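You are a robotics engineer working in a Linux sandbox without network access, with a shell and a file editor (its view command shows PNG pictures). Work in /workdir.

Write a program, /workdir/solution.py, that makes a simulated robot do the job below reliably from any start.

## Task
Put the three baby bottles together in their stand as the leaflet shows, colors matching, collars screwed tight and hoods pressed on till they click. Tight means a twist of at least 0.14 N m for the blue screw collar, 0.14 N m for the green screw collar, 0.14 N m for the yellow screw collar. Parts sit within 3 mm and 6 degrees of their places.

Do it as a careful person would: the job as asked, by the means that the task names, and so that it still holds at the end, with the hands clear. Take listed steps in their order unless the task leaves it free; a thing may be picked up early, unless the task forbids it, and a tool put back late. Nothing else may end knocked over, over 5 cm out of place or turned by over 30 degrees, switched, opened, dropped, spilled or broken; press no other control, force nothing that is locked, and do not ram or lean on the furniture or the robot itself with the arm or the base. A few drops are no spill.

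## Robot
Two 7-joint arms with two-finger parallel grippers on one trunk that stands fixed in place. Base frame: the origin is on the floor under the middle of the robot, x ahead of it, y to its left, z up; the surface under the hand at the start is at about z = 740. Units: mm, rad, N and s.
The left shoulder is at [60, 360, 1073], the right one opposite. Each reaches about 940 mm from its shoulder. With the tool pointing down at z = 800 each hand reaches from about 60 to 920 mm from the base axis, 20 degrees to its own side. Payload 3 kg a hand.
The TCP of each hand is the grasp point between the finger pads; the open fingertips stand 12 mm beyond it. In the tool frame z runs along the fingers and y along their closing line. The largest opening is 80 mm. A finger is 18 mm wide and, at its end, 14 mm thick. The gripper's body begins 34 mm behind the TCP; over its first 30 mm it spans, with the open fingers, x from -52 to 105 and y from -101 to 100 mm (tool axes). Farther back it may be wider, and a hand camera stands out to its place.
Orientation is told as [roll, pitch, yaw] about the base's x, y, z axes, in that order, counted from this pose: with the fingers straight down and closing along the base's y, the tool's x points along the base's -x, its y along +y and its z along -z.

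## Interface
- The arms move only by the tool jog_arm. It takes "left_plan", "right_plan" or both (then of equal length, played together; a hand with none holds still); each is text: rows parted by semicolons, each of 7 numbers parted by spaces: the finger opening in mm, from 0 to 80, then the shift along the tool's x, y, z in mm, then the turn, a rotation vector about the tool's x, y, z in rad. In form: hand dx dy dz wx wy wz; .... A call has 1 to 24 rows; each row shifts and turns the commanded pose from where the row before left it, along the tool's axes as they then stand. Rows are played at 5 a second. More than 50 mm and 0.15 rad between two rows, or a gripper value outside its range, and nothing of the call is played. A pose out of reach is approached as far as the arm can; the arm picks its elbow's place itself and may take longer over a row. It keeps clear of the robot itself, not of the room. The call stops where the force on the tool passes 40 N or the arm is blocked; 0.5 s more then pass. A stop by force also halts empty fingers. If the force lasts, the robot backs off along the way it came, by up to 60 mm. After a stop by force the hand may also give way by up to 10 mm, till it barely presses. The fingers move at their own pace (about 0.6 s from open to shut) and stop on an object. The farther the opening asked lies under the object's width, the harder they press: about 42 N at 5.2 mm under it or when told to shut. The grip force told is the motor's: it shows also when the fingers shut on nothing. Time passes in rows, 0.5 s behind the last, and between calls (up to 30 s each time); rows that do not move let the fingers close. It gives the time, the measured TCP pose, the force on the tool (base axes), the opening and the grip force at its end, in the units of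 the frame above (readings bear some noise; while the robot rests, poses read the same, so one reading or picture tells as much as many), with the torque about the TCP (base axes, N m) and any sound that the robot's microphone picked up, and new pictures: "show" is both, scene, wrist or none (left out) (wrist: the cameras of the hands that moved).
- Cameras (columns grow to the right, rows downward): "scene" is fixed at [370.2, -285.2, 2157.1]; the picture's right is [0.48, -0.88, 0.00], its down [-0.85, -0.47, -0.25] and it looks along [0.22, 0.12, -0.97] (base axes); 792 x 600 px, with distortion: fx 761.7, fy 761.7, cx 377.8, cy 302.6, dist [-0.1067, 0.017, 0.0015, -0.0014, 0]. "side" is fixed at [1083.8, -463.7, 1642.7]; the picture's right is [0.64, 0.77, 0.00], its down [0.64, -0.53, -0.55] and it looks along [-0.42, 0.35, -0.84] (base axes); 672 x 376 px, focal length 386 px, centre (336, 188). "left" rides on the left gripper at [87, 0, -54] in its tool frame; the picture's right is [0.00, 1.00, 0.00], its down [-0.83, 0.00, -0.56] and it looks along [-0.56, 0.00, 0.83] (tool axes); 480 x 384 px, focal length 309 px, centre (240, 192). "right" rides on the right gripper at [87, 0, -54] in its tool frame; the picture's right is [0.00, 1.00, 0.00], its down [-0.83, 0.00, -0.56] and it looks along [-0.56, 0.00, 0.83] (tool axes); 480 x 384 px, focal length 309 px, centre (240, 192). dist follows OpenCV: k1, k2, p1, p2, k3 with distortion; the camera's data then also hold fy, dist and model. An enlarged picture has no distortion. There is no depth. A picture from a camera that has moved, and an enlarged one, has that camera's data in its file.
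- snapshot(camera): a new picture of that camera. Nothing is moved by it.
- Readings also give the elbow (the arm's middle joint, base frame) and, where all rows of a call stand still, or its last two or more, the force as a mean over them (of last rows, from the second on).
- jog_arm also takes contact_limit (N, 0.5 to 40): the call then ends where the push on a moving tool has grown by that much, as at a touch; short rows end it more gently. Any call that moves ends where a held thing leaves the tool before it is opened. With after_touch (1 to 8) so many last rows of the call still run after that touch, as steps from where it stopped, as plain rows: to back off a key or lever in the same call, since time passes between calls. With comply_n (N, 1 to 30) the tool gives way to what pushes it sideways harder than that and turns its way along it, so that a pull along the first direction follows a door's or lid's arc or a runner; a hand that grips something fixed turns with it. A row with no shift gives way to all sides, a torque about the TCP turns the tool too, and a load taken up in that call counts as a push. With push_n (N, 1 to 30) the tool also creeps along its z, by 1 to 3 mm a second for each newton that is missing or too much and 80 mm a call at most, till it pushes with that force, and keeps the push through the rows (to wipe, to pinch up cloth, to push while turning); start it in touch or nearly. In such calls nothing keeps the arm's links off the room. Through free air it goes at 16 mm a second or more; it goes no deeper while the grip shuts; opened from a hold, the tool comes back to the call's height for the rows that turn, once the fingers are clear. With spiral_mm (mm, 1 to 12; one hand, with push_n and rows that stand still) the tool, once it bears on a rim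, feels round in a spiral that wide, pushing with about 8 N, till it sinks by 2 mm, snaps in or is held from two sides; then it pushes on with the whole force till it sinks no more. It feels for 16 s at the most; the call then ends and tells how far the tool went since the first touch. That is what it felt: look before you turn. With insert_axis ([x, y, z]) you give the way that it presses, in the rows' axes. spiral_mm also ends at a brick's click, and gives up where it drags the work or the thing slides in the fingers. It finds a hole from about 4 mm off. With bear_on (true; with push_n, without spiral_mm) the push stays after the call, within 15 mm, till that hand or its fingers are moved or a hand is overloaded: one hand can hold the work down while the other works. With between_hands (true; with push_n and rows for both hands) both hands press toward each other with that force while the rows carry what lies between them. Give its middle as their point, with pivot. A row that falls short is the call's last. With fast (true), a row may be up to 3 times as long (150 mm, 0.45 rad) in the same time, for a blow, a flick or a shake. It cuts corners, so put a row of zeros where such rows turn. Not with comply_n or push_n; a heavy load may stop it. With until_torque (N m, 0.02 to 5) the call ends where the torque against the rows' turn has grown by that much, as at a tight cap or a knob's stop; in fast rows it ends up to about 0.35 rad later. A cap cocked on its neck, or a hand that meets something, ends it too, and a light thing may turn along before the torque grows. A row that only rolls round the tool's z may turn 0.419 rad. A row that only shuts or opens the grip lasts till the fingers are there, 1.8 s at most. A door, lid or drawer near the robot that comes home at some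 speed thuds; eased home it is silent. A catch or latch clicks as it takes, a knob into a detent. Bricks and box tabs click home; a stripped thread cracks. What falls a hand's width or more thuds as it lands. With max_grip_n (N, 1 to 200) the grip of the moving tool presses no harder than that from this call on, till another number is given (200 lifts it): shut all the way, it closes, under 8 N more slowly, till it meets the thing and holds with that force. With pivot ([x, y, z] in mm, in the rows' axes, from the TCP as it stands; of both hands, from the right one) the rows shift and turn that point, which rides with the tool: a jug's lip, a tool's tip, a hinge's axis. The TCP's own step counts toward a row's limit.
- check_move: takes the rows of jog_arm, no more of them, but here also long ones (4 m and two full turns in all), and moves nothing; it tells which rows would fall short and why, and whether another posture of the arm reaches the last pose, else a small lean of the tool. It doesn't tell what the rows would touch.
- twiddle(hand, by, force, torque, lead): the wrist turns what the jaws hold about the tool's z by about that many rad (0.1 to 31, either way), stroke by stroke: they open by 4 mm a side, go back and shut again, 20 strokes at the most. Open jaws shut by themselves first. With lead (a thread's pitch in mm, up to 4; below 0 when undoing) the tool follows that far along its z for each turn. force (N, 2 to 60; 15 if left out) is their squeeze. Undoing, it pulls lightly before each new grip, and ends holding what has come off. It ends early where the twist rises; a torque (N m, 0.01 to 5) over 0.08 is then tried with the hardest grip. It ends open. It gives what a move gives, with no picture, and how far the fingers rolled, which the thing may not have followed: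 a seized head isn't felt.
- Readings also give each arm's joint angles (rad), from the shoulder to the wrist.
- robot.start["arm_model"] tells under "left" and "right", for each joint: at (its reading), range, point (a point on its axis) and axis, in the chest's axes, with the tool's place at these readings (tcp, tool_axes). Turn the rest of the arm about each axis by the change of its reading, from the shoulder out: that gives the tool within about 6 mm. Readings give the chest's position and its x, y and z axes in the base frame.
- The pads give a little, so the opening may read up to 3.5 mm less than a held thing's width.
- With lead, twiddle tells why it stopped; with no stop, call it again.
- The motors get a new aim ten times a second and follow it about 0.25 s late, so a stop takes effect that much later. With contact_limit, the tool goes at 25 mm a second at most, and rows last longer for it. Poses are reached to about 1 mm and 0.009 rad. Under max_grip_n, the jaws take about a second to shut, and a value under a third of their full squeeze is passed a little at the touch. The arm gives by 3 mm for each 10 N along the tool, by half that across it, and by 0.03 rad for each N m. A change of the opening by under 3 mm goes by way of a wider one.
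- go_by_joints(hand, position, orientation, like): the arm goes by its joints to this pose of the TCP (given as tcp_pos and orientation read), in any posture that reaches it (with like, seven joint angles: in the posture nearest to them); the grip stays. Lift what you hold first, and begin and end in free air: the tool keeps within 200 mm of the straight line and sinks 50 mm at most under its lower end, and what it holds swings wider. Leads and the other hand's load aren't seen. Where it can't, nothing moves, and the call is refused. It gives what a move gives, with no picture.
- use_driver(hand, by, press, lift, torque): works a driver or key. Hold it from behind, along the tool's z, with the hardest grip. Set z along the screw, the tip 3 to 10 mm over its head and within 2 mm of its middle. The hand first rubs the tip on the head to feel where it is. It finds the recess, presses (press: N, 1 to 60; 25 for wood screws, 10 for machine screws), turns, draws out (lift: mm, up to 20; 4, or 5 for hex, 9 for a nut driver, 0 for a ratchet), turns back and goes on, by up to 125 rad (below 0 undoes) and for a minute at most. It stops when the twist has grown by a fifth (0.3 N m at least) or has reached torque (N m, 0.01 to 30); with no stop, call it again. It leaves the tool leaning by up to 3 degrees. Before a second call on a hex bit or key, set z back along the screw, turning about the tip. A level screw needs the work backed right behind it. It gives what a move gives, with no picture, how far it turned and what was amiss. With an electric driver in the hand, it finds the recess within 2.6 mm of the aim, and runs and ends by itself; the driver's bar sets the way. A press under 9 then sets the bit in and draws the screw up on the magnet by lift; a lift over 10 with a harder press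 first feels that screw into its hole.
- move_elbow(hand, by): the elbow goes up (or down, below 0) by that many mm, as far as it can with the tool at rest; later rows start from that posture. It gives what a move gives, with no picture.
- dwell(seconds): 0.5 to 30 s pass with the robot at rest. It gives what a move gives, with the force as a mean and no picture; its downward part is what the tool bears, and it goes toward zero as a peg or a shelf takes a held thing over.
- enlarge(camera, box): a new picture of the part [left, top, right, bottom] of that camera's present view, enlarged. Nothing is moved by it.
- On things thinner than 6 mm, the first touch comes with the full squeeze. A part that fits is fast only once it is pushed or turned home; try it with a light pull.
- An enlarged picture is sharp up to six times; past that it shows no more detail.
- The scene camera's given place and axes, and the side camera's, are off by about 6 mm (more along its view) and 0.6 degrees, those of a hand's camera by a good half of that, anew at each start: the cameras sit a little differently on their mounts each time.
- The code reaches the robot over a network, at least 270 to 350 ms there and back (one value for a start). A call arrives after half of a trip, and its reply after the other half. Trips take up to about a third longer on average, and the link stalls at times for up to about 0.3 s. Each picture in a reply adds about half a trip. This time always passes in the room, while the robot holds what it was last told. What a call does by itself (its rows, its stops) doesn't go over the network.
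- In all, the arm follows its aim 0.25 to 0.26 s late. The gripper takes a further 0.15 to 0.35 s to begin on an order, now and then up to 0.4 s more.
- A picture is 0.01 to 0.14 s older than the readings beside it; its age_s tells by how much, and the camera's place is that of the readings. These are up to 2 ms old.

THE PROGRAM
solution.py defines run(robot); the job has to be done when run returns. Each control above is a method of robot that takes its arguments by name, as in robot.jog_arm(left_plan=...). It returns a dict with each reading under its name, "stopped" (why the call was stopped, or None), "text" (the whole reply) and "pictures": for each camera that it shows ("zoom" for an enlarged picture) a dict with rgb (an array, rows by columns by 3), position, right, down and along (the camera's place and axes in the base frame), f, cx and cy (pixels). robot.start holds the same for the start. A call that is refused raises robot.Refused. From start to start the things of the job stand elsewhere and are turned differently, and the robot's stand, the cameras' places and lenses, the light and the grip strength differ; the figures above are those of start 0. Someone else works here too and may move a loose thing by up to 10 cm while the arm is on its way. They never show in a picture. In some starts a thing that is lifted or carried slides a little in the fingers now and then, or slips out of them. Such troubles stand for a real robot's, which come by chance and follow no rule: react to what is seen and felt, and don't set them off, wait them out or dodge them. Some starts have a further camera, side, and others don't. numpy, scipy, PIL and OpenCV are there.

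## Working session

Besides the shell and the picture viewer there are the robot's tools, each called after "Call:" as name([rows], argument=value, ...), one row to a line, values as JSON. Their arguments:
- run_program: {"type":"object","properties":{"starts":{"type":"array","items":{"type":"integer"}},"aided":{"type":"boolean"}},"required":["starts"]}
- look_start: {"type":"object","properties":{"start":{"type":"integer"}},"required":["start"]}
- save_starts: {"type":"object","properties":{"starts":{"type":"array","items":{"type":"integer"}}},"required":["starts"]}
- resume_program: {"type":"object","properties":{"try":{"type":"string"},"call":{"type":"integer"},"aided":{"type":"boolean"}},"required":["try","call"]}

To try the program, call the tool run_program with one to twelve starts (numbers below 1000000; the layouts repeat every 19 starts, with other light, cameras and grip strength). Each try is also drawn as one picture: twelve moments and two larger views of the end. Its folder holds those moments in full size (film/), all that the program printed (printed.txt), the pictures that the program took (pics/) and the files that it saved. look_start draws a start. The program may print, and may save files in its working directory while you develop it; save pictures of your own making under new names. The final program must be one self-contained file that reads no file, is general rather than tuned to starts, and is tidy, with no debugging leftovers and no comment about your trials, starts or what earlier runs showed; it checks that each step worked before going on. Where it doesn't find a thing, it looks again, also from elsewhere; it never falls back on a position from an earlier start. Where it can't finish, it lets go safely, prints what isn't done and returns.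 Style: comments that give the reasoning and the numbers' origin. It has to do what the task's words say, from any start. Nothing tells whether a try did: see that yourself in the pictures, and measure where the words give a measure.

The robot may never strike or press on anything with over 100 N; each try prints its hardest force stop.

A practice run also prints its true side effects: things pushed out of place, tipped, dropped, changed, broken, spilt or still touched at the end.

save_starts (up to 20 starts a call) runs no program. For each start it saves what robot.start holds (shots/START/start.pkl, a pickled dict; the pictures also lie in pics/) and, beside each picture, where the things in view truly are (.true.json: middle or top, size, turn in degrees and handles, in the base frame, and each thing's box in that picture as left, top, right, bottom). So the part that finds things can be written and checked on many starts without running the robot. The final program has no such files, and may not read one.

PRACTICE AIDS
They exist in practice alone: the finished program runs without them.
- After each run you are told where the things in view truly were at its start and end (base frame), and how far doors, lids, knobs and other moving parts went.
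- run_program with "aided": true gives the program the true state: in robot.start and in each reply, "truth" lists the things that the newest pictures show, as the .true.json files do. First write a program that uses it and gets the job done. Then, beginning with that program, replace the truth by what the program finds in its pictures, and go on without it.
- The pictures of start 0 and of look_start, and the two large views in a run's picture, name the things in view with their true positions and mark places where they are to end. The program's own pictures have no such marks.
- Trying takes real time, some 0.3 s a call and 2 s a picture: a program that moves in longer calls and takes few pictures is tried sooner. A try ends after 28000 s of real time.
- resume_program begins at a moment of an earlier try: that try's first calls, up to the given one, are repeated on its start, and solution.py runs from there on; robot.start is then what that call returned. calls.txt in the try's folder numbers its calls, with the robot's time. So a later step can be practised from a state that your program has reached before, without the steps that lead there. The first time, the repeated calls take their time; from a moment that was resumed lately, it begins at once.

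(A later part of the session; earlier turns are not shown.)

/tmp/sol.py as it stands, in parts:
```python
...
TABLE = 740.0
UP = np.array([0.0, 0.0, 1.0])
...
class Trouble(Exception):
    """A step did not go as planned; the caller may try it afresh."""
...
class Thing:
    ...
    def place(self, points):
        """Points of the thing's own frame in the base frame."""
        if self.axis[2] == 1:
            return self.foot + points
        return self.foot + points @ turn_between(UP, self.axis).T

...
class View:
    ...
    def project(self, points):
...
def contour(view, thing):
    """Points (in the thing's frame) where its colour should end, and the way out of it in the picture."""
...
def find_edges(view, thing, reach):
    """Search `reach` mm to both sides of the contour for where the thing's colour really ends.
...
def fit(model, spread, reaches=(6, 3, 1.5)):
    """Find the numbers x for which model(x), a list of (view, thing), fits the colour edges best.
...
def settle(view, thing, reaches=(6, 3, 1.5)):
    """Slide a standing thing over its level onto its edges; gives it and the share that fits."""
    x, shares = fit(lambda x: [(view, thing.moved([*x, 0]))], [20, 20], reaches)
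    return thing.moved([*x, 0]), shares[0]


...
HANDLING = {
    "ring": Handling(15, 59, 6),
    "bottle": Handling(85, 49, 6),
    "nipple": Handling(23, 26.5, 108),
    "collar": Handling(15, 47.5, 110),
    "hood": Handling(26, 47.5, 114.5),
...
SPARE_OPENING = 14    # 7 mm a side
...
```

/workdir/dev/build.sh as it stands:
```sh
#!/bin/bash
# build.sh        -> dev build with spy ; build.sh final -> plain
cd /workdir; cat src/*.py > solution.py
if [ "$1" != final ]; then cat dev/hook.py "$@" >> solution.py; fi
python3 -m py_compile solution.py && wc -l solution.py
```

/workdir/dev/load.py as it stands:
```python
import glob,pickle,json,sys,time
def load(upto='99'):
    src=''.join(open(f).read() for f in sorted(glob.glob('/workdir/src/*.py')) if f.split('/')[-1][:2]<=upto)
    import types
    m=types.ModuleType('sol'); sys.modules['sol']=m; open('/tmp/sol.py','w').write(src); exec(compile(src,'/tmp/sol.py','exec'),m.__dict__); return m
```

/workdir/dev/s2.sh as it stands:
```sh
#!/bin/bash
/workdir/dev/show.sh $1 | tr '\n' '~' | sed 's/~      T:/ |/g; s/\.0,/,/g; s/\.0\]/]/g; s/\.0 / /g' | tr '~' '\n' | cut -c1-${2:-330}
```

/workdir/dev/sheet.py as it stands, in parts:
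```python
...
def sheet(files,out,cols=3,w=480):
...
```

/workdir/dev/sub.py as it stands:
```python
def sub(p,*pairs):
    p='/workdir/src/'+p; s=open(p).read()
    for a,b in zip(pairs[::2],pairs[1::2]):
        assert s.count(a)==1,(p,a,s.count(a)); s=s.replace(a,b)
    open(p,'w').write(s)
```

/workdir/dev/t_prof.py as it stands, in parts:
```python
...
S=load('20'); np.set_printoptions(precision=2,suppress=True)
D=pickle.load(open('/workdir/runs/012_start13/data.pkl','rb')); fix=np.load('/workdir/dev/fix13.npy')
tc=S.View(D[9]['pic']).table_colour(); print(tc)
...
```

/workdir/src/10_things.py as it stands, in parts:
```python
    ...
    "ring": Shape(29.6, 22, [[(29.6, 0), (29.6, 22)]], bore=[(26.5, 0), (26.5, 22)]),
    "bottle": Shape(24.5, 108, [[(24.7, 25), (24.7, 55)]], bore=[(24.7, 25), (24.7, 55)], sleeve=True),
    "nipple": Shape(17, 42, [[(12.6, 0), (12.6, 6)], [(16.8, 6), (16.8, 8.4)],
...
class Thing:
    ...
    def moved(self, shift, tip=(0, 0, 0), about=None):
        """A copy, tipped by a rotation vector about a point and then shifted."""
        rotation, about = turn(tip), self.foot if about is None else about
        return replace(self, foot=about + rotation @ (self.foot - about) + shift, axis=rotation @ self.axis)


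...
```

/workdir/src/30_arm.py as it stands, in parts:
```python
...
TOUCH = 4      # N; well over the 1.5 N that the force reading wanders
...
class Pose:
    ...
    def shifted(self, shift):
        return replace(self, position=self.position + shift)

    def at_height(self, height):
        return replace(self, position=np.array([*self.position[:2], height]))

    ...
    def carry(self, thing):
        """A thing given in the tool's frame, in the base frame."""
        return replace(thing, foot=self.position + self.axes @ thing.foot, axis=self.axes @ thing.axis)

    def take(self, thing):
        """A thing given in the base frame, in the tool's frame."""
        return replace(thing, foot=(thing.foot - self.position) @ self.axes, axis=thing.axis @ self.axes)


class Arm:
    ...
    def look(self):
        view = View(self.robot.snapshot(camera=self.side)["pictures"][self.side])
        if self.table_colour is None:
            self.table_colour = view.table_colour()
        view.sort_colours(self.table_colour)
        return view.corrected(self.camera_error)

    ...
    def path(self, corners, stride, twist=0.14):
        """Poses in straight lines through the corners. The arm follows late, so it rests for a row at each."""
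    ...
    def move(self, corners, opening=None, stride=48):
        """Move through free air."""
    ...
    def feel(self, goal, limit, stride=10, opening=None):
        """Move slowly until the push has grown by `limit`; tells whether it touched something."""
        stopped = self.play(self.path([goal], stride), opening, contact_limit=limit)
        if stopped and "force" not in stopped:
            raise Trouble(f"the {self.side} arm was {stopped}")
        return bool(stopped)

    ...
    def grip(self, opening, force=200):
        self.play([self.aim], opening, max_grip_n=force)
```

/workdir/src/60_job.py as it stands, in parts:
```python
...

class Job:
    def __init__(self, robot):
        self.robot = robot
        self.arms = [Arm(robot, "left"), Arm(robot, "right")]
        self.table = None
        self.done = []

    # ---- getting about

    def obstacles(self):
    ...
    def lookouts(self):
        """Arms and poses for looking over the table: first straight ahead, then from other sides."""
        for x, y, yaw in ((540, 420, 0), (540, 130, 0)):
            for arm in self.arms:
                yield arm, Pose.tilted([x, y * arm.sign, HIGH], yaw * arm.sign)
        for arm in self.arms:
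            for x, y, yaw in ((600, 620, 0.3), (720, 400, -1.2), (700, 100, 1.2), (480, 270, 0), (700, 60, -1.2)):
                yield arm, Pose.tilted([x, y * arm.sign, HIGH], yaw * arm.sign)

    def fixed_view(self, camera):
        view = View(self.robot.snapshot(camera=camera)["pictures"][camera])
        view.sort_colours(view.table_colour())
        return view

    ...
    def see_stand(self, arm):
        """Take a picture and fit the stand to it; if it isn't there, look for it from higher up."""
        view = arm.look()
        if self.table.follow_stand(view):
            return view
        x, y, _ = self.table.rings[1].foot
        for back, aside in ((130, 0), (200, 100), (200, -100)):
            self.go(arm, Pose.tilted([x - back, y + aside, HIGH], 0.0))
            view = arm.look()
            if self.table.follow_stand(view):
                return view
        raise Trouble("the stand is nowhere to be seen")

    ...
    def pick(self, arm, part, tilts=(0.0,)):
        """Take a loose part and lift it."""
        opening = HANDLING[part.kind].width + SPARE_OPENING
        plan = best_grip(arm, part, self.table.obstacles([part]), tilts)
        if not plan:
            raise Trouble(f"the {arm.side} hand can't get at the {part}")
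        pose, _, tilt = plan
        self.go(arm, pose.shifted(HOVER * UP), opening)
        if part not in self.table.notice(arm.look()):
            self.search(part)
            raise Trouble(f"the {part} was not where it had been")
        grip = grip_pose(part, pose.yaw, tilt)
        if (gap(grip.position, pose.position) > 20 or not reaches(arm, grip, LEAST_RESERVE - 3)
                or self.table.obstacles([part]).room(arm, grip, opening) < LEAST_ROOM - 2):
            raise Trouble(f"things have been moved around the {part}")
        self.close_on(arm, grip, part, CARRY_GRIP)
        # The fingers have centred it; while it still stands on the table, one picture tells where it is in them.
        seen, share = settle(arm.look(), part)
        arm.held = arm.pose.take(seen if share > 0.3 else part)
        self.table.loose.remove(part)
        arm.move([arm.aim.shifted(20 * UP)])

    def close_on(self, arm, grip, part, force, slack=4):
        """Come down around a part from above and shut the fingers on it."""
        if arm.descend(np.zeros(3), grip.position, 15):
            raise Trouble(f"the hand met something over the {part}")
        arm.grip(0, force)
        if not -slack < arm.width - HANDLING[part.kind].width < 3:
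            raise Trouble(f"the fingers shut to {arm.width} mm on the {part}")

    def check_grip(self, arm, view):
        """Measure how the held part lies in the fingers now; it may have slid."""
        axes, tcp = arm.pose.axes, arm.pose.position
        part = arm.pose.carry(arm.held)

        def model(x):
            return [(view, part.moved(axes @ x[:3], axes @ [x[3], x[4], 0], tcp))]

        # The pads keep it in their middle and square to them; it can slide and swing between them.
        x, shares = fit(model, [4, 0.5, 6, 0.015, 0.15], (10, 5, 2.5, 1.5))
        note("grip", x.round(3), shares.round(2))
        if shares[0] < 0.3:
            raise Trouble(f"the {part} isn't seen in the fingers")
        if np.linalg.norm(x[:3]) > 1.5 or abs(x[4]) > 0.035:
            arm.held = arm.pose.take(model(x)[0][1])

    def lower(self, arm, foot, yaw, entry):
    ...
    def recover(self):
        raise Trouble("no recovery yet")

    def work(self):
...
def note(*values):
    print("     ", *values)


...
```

```bash
cd /workdir; cat > dev/lg.py <<'EOF'
import sys; sys.path.insert(0,'/workdir/dev')
from load import *
import numpy as np,cv2
from scipy.spatial.transform import Rotation as Rot
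np.set_printoptions(precision=2,suppress=True,linewidth=200)
def getlog(n):
    L=pickle.load(open(glob.glob(f'/workdir/runs/{int(n):03d}_*')[0]+'/log.pkl','rb'))
    for _,_,r in L:
        for p in r['pictures'].values(): p['rgb']=cv2.imdecode(p['rgb'],1)
    return L
class Replay:
    """feeds the recorded replies; stops where the calls differ in kind"""
    class End(Exception): pass
    class Refused(Exception): pass
    def __init__(s,L,upto=1e9): s.L=L; s.start=L[0][2]; s.n=0; s.upto=upto
    def __getattr__(s,name):
        def call(**kw):
            s.n+=1
            if s.n>=len(s.L) or s.n>s.upto or s.L[s.n][0]!=name or set(kw)!=set(s.L[s.n][1]): raise Replay.End(s.n)
            return s.L[s.n][2]
        return call
def overlay(S,v,th,reach=3,size=380,gain=1.3):
    p,n,q,N=S.find_edges(v,th,reach); c,_=S.contour(v,th); c=v.project(th.place(c))
    lo=c.min(0)-12; sz=(c.max(0)-lo+12).max(); k=size/sz
    im=cv2.warpAffine(np.uint8(v.rgb[...,::-1]),np.array([[k,0,-k*lo[0]],[0,k,-k*lo[1]]]),(size,size),flags=cv2.INTER_CUBIC)
    im=np.uint8(np.clip(im*gain,0,255))
    for a in c: cv2.circle(im,tuple(np.int32((a-lo)*k+.5)),1,(0,0,255),-1)
    for a in q: cv2.circle(im,tuple(np.int32((a-lo)*k+.5)),1,(255,255,255),-1)
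    return im
def grid(ims,cols):
    while len(ims)%cols: ims.append(np.zeros_like(ims[0]))
    cv2.imwrite('/workdir/dev/sheet.png',np.vstack([np.hstack(ims[i:i+cols]) for i in range(0,len(ims),cols)]))
EOF
cat > /tmp/a.py <<'EOF'
from lg import *
L=getlog(15); h='left'; p=np.array(L[0][2][h+'_tcp_pos']); R=Rot.from_euler('xyz',L[0][2][h+'_orientation']).as_matrix()@np.diag([-1,1,-1.])
for i,(n,kw,r) in enumerate(L):
    if h+'_plan' in kw:
        p0=p.copy()
        for row in kw[h+'_plan'].split(';'):
            v=np.array(row.split(),float); p=p+R@v[1:4]; R=R@Rot.from_rotvec(v[4:]).as_matrix()
        if r['stopped']: p=np.array(r[h+'_tcp_pos'])
        print(i,'step',(p-p0).round(1),'err',(np.array(r[h+'_tcp_pos'])-p).round(1),r[h+'_joint angles'][1::2])
EOF
PYTHONPATH=dev python3 /tmp/a.py | sed -n 6,40p
cat > /tmp/b.py <<'EOF'
from lg import *
S=load(); L=getlog(15); ims=[]
of=S.Job.check_grip
def cg(s,arm,view): ims.append(overlay(S,view,arm.pose.carry(arm.held),size=480)); of(s,arm,view); ims.append(overlay(S,view,arm.pose.carry(arm.held),size=480))
S.Job.check_grip=cg
os_=S.settle
def st(v,t,r=(6,3,1.5)):
    o=os_(v,t,r)
    if sys._getframe(1).f_code.co_name=='pick': print(t,t.foot,o[0].foot,o[1]); ims.append(overlay(S,v,o[0],size=480))
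    return o
S.settle=st
j=S.Job(Replay(L))
try: j.work()
except Exception as e: print(repr(e))
for a in j.arms: print(a.camera_error*[1,1,1,1000,1000,1000])
print(np.load('dev/fix13.npy')*[1,1,1,1000,1000,1000], j.table.leaflet)
for t in j.table.loose+j.table.rings: print(t,t.foot)
grid(ims,3)
EOF
PYTHONPATH=dev python3 /tmp/b.py
```

```text
Traceback (most recent call last):
  File "/tmp/a.py", line 1, in <module>
    from lg import *
  File "/workdir/dev/lg.py", line 3, in <module>
    import numpy as np,cv2
ModuleNotFoundError: No module named 'cv2'
Traceback (most recent call last):
  File "/tmp/b.py", line 1, in <module>
    from lg import *
  File "/workdir/dev/lg.py", line 3, in <module>
    import numpy as np,cv2
ModuleNotFoundError: No module named 'cv2'
```

View /workdir/dev/sheet.png

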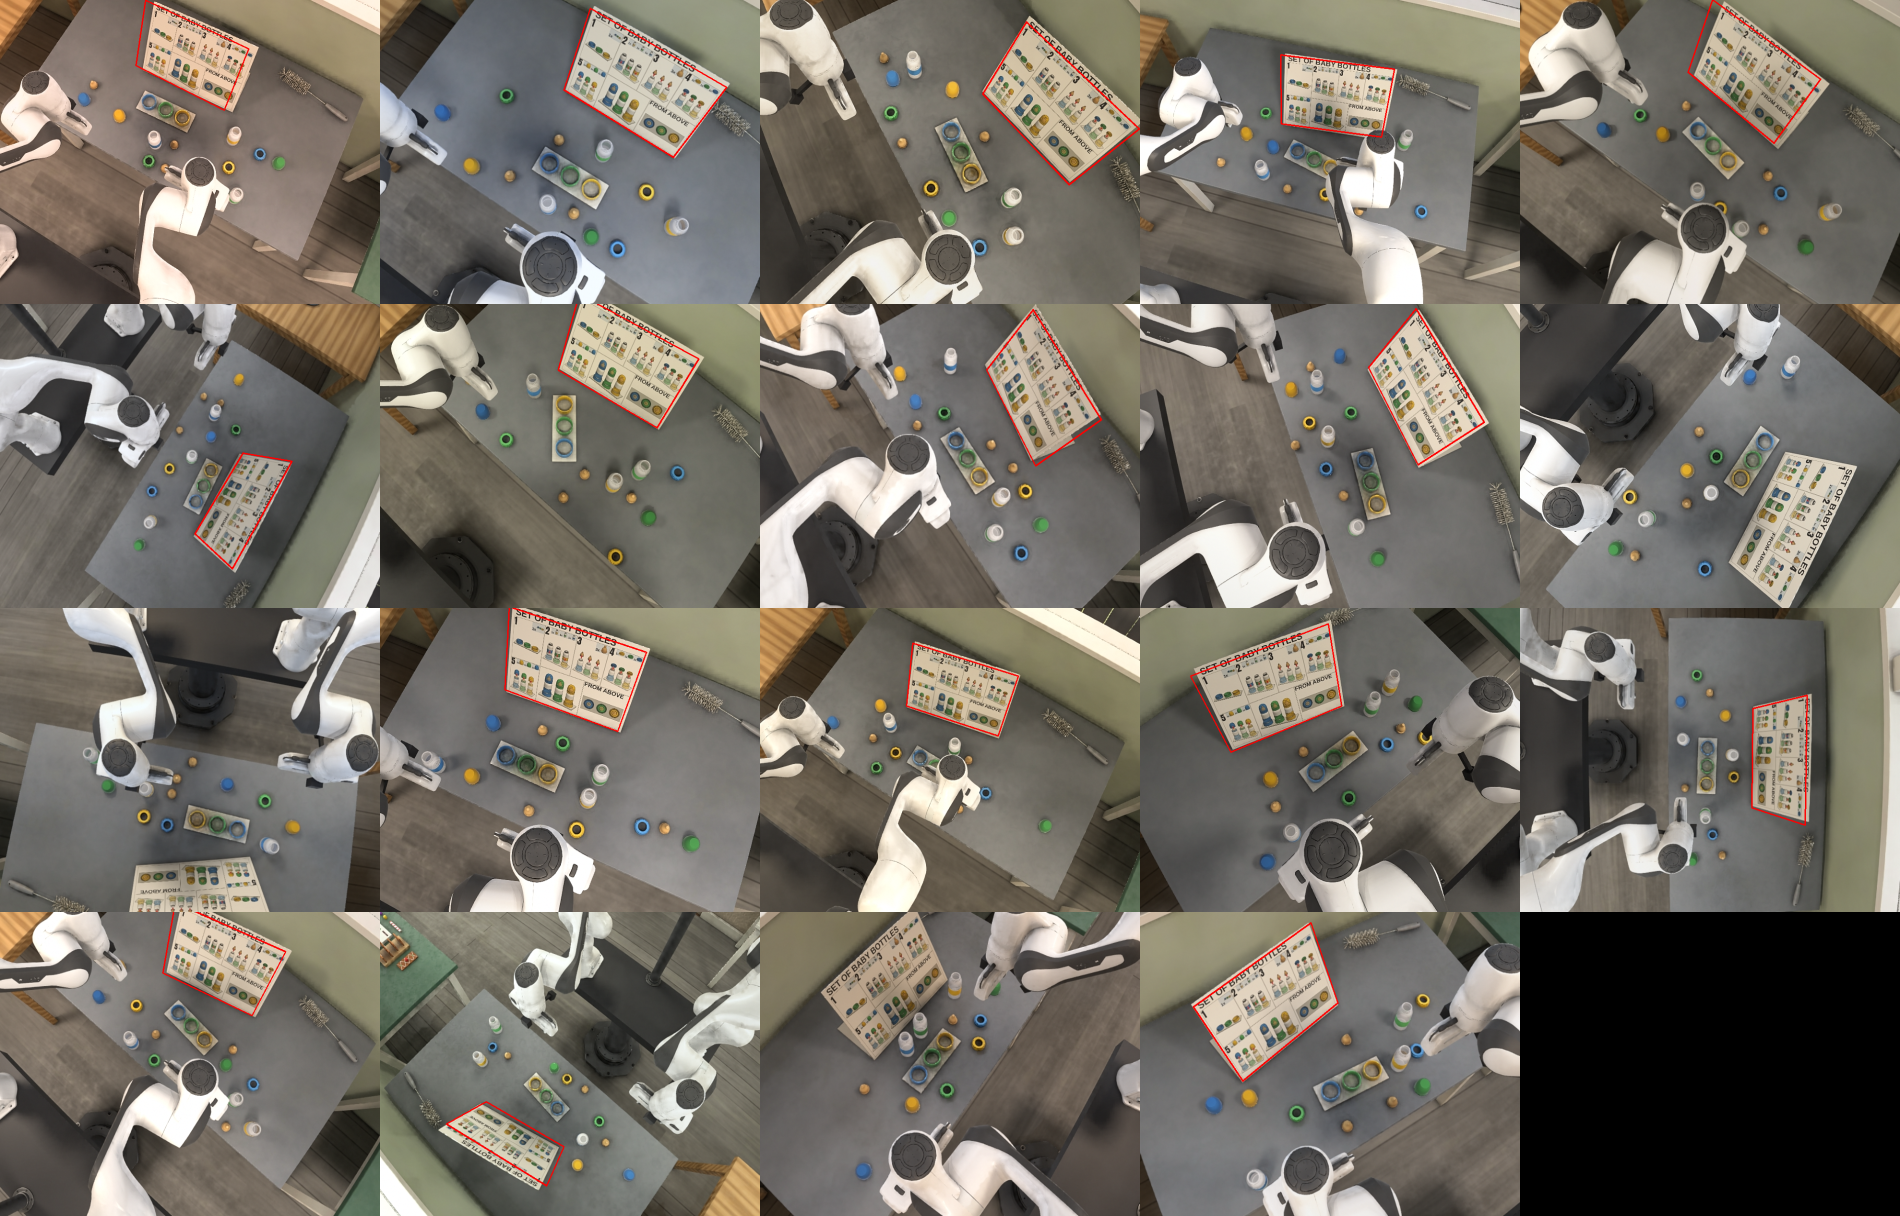

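```bash
cd /workdir; cp /tmp/a.py dev/a.py; cp /tmp/b.py dev/b.py; python3 dev/a.py | sed -n 8,40p; python3 dev/b.py
```

```text
27 step [ 12.3 -46.8   0. ] err [0.1 0.2 0.5] [0.66, 1.642, 0.894]
29 step [111.4  22.7 -57. ] err [-0.9  1.4  1.5] [1.058, 1.028, 1.063]
31 step [  0.2  -1.8 -37.5] err [-0.6 -0.   1.4] [1.134, 0.983, 1.03]
32 step [-0.2  1.4 -5.9] err [-0.6 -0.1  1.4] [1.143, 0.984, 1.019]
33 step [ -0.    0.1 -28. ] err [ 0.1 -0.5 -1.2] [1.216, 0.93, 1.0]
34 step [0. 0. 0.] err [ 0.5 -0.4 -0.7] [1.216, 0.929, 1.0]
36 step [ 0.  0. 20.] err [ 0.6 -0.5 -0.6] [1.169, 0.96, 1.016]
37 step [-197.4   69.3   49.3] err [-0.7 -1.7 -2.8] [0.456, 2.14, 0.55]
39 step [ 1.7 -1.1  0. ] err [-0.4 -1.5 -2.1] [0.485, 2.063, 0.684]
40 step [  0.3   1.5 -44.2] err [ 0.  -0.4 -1.1] [0.579, 2.047, 0.606]
41 step [-0.4 -1.1 -7. ] err [-0.3 -0.1 -2. ] [0.597, 2.044, 0.592]
42 step [  0.3  -0.4 -15.2] err [-0.8  0.5 -0.6] [0.628, 2.035, 0.569]
43 step [-0.6  0.3 -2.5] err [0. 0. 0.] [0.634, 2.033, 0.565]
44 step [0. 0. 0.] err [ 0.   0.1 -0.1] [0.634, 2.033, 0.565]
45 step [ 0.2  0.  70. ] err [-0.1 -1.5  0.4] [0.476, 2.065, 0.691]
46 step [  4.6 113.7  62.9] err [ 2. -1.  0.] [0.267, 2.227, 0.656]
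48 step [ -2.9  -0.4 -36. ] err [ 1.  -0.6  0.7] [0.333, 2.243, 0.574]
49 step [ 1.1 -0.5 -6.7] err [ 0.9 -0.7  0.4] [0.353, 2.238, 0.56]
50 step [ -0.    0.1 -27.7] err [ 0.5 -1.1  0.1] [0.415, 2.234, 0.503]
51 step [0. 0. 0.] err [ 0.4 -0.8  0.1] [0.415, 2.231, 0.51]
53 step [ 0.1  0.  20. ] err [ 0.1 -0.4  1. ] [0.367, 2.238, 0.55]
54 step [ 105.1 -172.6   37.9] err [ 0.8 -0.7  1.8] [0.667, 1.592, 0.895]
56 step [  0.6   2.1 -15.9] err [ 0.2 -0.7  1.2] [0.689, 1.599, 0.864]
57 step [ 0.6 -0.  -5.5] err [-0.5 -0.8  1.2] [0.698, 1.599, 0.855]
58 step [ 0.7  0.1 -5. ] err [-0.2 -1.4  0.9] [0.71, 1.593, 0.85]
59 step [-0.4  0.6 -4.7] err [-0.9 -1.3  0.5] [0.716, 1.597, 0.84]
60 step [  0.2  -0.5 -20.3] err [0. 0. 0.] [0.754, 1.59, 0.808]
nipple [788.65  83.96 740.  ] [789.67  84.31 740.  ] 0.6722689075630253
      grip [ 2.08 -0.23 -1.07  0.   -0.1 ] [0.72]
blue bottle [597.04 264.94 740.  ] [597.89 264.98 740.  ] 0.9904761904761905
      grip [ 2.03  0.24 -3.33 -0.   -0.01] [1.]
      short 3.9 [ 0.47 -0.96  0.87]
Trouble: the blue bottle stopped 4 mm short of its place.
Trouble('no recovery yet')
[ 3.28  1.41  1.78 -1.28  3.36  0.85]
[-0.75  0.49 -1.94  2.04  1.11  5.27]
[-0.72  0.01 -1.6   3.42  2.54  0.76] Leaflet(middle=array([889.77,  78.12, 740.  ]), facing=np.float64(-0.2879793265790644))
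yellow bottle [ 785.23 -303.75  740.  ]
green bottle [ 764.38 -195.99  740.  ]
nipple [ 646.29 -239.51  740.  ]
nipple [697.8  263.06 740.  ]
yellow hood [778.6  226.55 740.  ]
green collar [575.43  55.37 740.  ]
blue hood [578.58 377.3  740.  ]
green hood [ 682.24 -341.97  740.  ]
yellow collar [ 569.24 -287.24  740.  ]
blue collar [ 633.05 -163.73  740.  ]
nipple [590.27 154.91 740.  ]
blue ring [703.46  95.05 746.  ]
green ring [703.05  19.05 746.  ]
yellow ring [702.65 -56.95 746.  ]
```

View /workdir/dev/sheet.png

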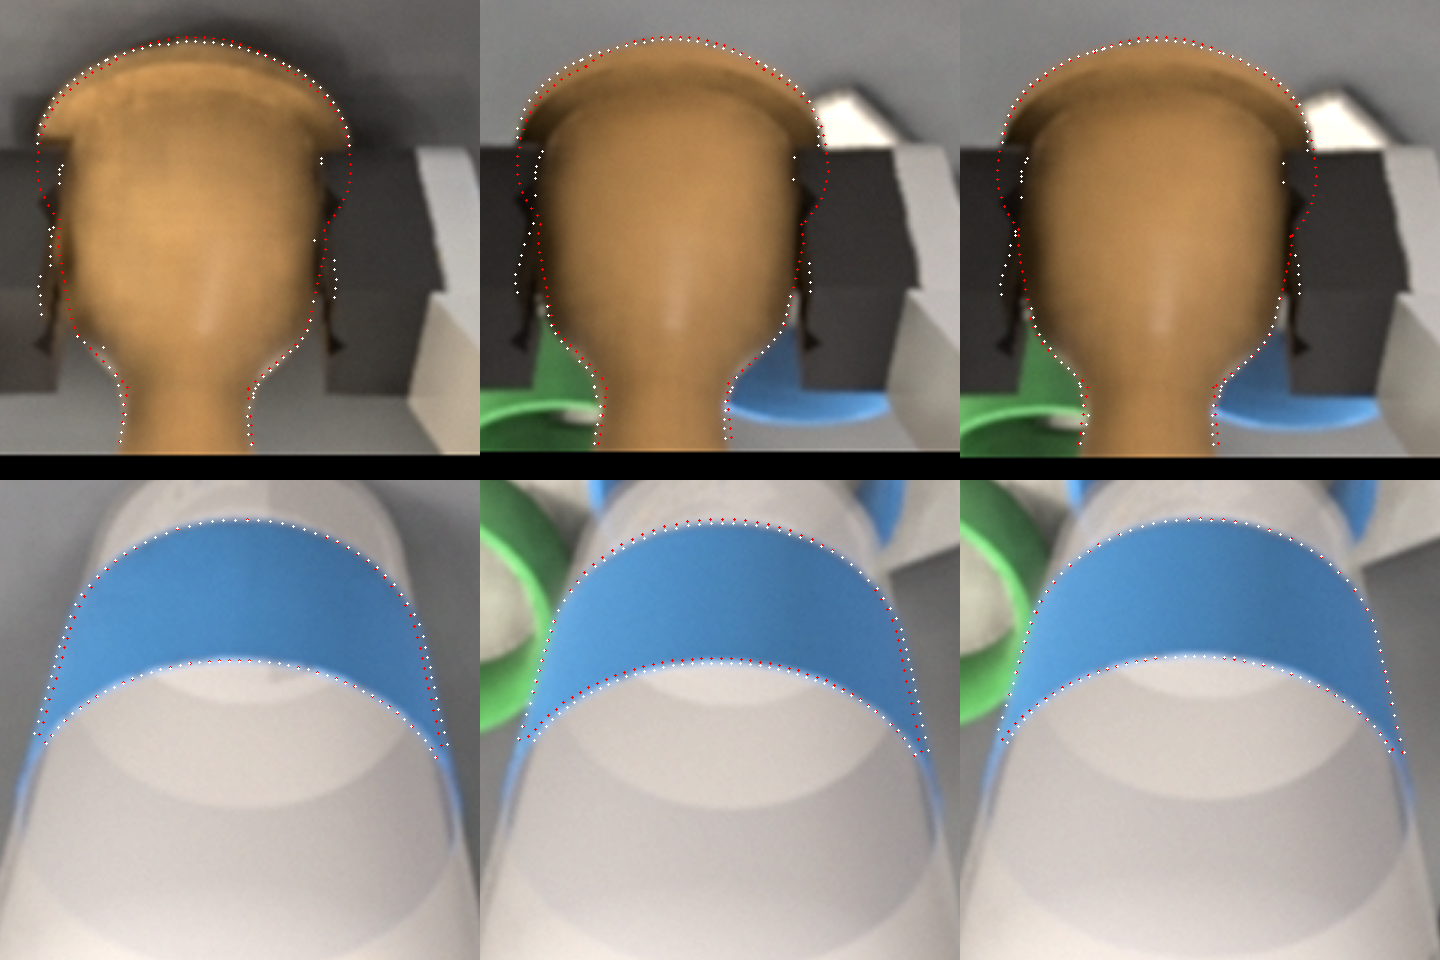

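```bash
cd /workdir; python3 - <<'EOF'
import sys; sys.path.insert(0,'dev')
from sub import sub
sub('10_things.py','[[(24.7, 25), (24.7, 55)]], bore=[(24.7, 25), (24.7, 55)]','[[(25, 25), (25, 55)]], bore=[(25, 25), (25, 55)]')
sub('60_job.py',
'''        seen, share = settle(arm.look(), part)
        arm.held = arm.pose.take(seen if share > 0.3 else part)
''','''        view = arm.look()
        seen, share = settle(view, part)
        arm.held = arm.pose.take(seen if share > 0.3 else part)
        note("held", arm.held.foot.round(1), (seen.foot - part.foot).round(1), round(share, 2))
        arm.held_looks = arm.held
        arm.held_looks = slid(arm.held, self.slide(arm, view)[0])
''',
'''    def check_grip(self, arm, view):
        """Measure how the held part lies in the fingers now; it may have slid."""
        axes, tcp = arm.pose.axes, arm.pose.position
        part = arm.pose.carry(arm.held)

        def model(x):
            return [(view, part.moved(axes @ x[:3], axes @ [x[3], x[4], 0], tcp))]

        # The pads keep it in their middle and square to them; it can slide and swing between them.
        x, shares = fit(model, [4, 0.5, 6, 0.015, 0.15], (10, 5, 2.5, 1.5))
        note("grip", x.round(3), shares.round(2))
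        if shares[0] < 0.3:
            raise Trouble(f"the {part} isn't seen in the fingers")
        if np.linalg.norm(x[:3]) > 1.5 or abs(x[4]) > 0.035:
            arm.held = arm.pose.take(model(x)[0][1])
''','''    def slide(self, arm, view):
        # The pads keep it in their middle and square to them; it can slide and swing between them.
        x, shares = fit(lambda x: [(view, arm.pose.carry(slid(arm.held_looks, x)))],
                        [4, 0.5, 6, 0.015, 0.15], (10, 5, 2.5, 1.5))
        note("grip", x.round(3).tolist(), shares.round(2))
        return x, shares[0]

    def check_grip(self, arm, view):
        """Measure how the held part lies in the fingers now; it may have slid."""
        x, share = self.slide(arm, view)
        if share < 0.3:
            raise Trouble(f"the {arm.held} isn't seen in the fingers")
        if np.linalg.norm(x[:3]) > 2.5 or abs(x[4]) > 0.06:
            arm.held, arm.held_looks = slid(arm.held, x), slid(arm.held_looks, x)
''',
'''class Job:
''','''def slid(held, x):
    return held.moved(x[:3], [x[3], x[4], 0], np.zeros(3))


class Job:
''',
'''            raise Trouble(f"the hand met something over the {part}")
''','''            raise Trouble(f"the hand met something over the {part}")
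        if abs(arm.pose.position[2] - grip.position[2]) > 1.3:
            arm.feel(arm.aim.shifted((grip.position[2] - arm.pose.position[2]) * UP), TOUCH)
''',
'''        raise Trouble("no recovery yet")
''','''        for arm in self.arms:
            if arm.held and arm.width < HANDLING[arm.held.kind].width / 2:
                self.fixed_view("scene")
                arm.look()
                raise Trouble("dropped")
            if arm.pose.position[2] < TABLE + 170:
                if not arm.held:
                    arm.grip(min(arm.width + SPARE_OPENING, 80))
                arm.move([arm.aim.at_height(TABLE + 170)], stride=18)
''')
EOF
dev/build.sh; cat > dev/v.sh <<'EOF'
#!/bin/bash
# v.sh RUN from to : compact view of printed.txt between call numbers
awk -v a=${2:-0} -v b=${3:-99999} '/^#/{n=substr($1,2)+0} n>=a&&n<=b' /workdir/runs/$(printf %03d $((10#$1)))_*/printed.txt | grep -v snapshot | sed "s/{'contact_limit': \([0-9]*\)}/cl\1/; s/'//g; s/, /,/g; s/stopped in row \([0-9]*\) ([a-z]* hand): the/r\1/; s/; the commanded pose.*//; s/ on the tool changed by as much as was asked//; s/ \+$//; s/  */ /g" | tr '\n' '~' | sed 's/~ T:/ |/g' | tr '~' '\n' | cut -c1-${4:-220}
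EOF
chmod +x dev/v.sh
```

```text
1479 solution.py
```

Call:
run_program(starts=[13], aided=true)

```text
start 13: the program ran to its end; ended at 507 s after 260 calls; force stops 0; side effects: none; picture: runs/016_start13/film.png
truly, at the start (base frame, mm): baby bottle stand middle [703.0, 18.0, 754.0], turned -90.0 degrees; blue baby bottle middle [597.0, 264.0, 794.0], turned -10.0 degrees; bottle nipple middle [699.0, 262.0, 761.0], turned -39.0 degrees; green baby bottle middle [763.0, -196.0, 794.0], turned 87.0 degrees; bottle nipple middle [647.0, -240.0, 761.0], turned -83.0 degrees; yellow baby bottle middle [785.0, -303.0, 794.0], turned 6.0 degrees; bottle nipple middle [788.0, 83.0, 761.0], turned -93.0 degrees; blue screw collar middle [633.0, -162.0, 748.0], turned 129.0 degrees; blue bottle hood middle [579.0, 376.0, 762.0], turned 118.0 degrees; green screw collar middle [576.0, 55.0, 748.0], turned 15.0 degrees; green bottle hood middle [683.0, -342.0, 762.0], turned -9.0 degrees; yellow screw collar middle [569.0, -288.0, 748.0], turned 99.0 degrees; yellow bottle hood middle [779.0, 226.0, 762.0], turned -123.0 degrees
truly, at the end (base frame, mm): baby bottle stand middle [703.0, 18.0, 754.0], turned -90.0 degrees; blue baby bottle middle [703.0, 94.0, 800.0], turned -23.0 degrees; bottle nipple middle [704.0, 94.0, 869.0], turned -52.0 degrees; green baby bottle middle [702.0, 18.0, 800.0], turned 99.0 degrees; bottle nipple middle [703.0, -57.0, 869.0], turned -33.0 degrees; yellow baby bottle middle [703.0, -58.0, 800.0], turned 48.0 degrees; bottle nipple middle [702.0, 19.0, 869.0], turned -117.0 degrees; blue screw collar middle [703.0, 94.0, 858.0], turned 148.0 degrees; blue bottle hood middle [579.0, 376.0,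 762.0], turned 118.0 degrees; green screw collar middle [576.0, 55.0, 748.0], turned 15.0 degrees; green bottle hood middle [683.0, -342.0, 762.0], turned -9.0 degrees; yellow screw collar middle [569.0, -288.0, 748.0], turned 99.0 degrees; yellow bottle hood middle [779.0, 226.0, 762.0], turned -123.0 degrees; leaflet middle [980.0, 45.0, 873.0], turned -105.0 degrees
apshot {'camera': 'left'}
#229 t=443.2 move/go l n=12  p=[705.2, 95.1, 938.0] o=[0.004, 0.003, 1.306] F=[0.3, 0.2, 1.3] Tz=-0.02 w=61.6  
#230 snapshot {'camera': 'left'}
#231 t=447.7 move/go l n=15  p=[573.9, 20.1, 1031.0] o=[-0.002, -0.001, -0.002] F=[-0.5, -0.5, 0.1] Tz=-0.02 w=61.6  
#232 snapshot {'camera': 'left'}
#233 t=451.6 move/go l n=12  p=[704.9, 95.5, 936.9] o=[0.004, 0.0, 1.309] F=[0.1, 0.3, 0.1] Tz=-0.02 w=61.6  
#234 snapshot {'camera': 'left'}
#235 t=456.1 move/go l n=15  p=[574.2, 19.0, 1029.1] o=[0.0, 0.002, 0.002] F=[-0.3, -0.2, 0.1] Tz=0.01 w=61.6  
#236 snapshot {'camera': 'left'}
Trouble: the stand keeps moving.
#237 t=459.9 move/go l n=12  p=[706.6, 93.6, 937.7] o=[0.0, 0.005, 1.309] F=[0.6, 0.1, 0.0] Tz=-0.01 w=61.6  
#238 snapshot {'camera': 'left'}
#239 t=464.5 move/go l n=15  p=[574.0, 21.8, 1028.6] o=[-0.002, -0.002, -0.003] F=[0.4, -0.4, 0.6] Tz=0.0 w=61.6  
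#240 snapshot {'camera': 'left'}
#241 t=468.3 move/go l n=12  p=[705.8, 95.8, 937.2] o=[0.002, 0.004, 1.307] F=[-0.5, 0.2, 0.0] Tz=-0.02 w=61.6  
#242 snapshot {'camera': 'left'}
#243 t=472.9 move/go l n=15  p=[575.2, 19.8, 1029.7] o=[-0.003, 0.002, 0.0] F=[0.4, 0.5, -0.2] Tz=-0.04 w=61.6  
#244 snapshot {'camera': 'left'}
#245 t=476.8 move/go l n=12  p=[705.7, 94.2, 936.1] o=[0.003, 0.003, 1.304] F=[-0.5, 0.7, -0.1] Tz=-0.01 w=61.6  
#246 snapshot {'camera': 'left'}
#247 t=481.4 move/go l n=15  p=[575.7, 18.8, 1031.4] o=[-0.002, 0.002, -0.002] F=[-0.1, 0.1, -0.3] Tz=-0.01 w=61.6  
#248 snapshot {'camera': 'left'}
Trouble: the stand keeps moving.
#249 t=485.2 move/go l n=12  p=[707.1, 93.6, 938.9] o=[0.005, 0.006, 1.304] F=[-0.4, -0.1, 0.4] Tz=0.02 w=61.6  
#250 snapshot {'camera': 'left'}
#251 t=489.8 move/go l n=15  p=[575.6, 18.4, 1028.3] o=[0.0, 0.002, -0.001] F=[0.5, -0.4, 0.3] Tz=0.02 w=61.6  
#252 snapshot {'camera': 'left'}
#253 t=493.6 move/go l n=12  p=[705.9, 95.1, 936.1] o=[0.002, 0.004, 1.305] F=[0.1, 0.6, 0.1] Tz=-0.02 w=61.6  
#254 snapshot {'camera': 'left'}
#255 t=498.3 move/go l n=15  p=[575.3, 20.3, 1030.5] o=[-0.005, 0.005, -0.003] F=[-0.1, -0.2, 0.9] Tz=0.0 w=61.6  
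#256 snapshot {'camera': 'left'}
#257 t=502.2 move/go l n=12  p=[706.3, 95.1, 937.4] o=[0.0, 0.005, 1.306] F=[0.8, -0.2, 0.9] Tz=0.01 w=61.6  
#258 snapshot {'camera': 'left'}
#259 t=506.8 move/go l n=15  p=[575.7, 19.1, 1028.6] o=[0.0, 0.003, 0.002] F=[0.7, 0.1, -0.2] Tz=0.01 w=61.6  
#260 snapshot {'camera': 'left'}
Trouble: the stand keeps moving.
Not finished: gave up.
calls 260 cpu 29
```

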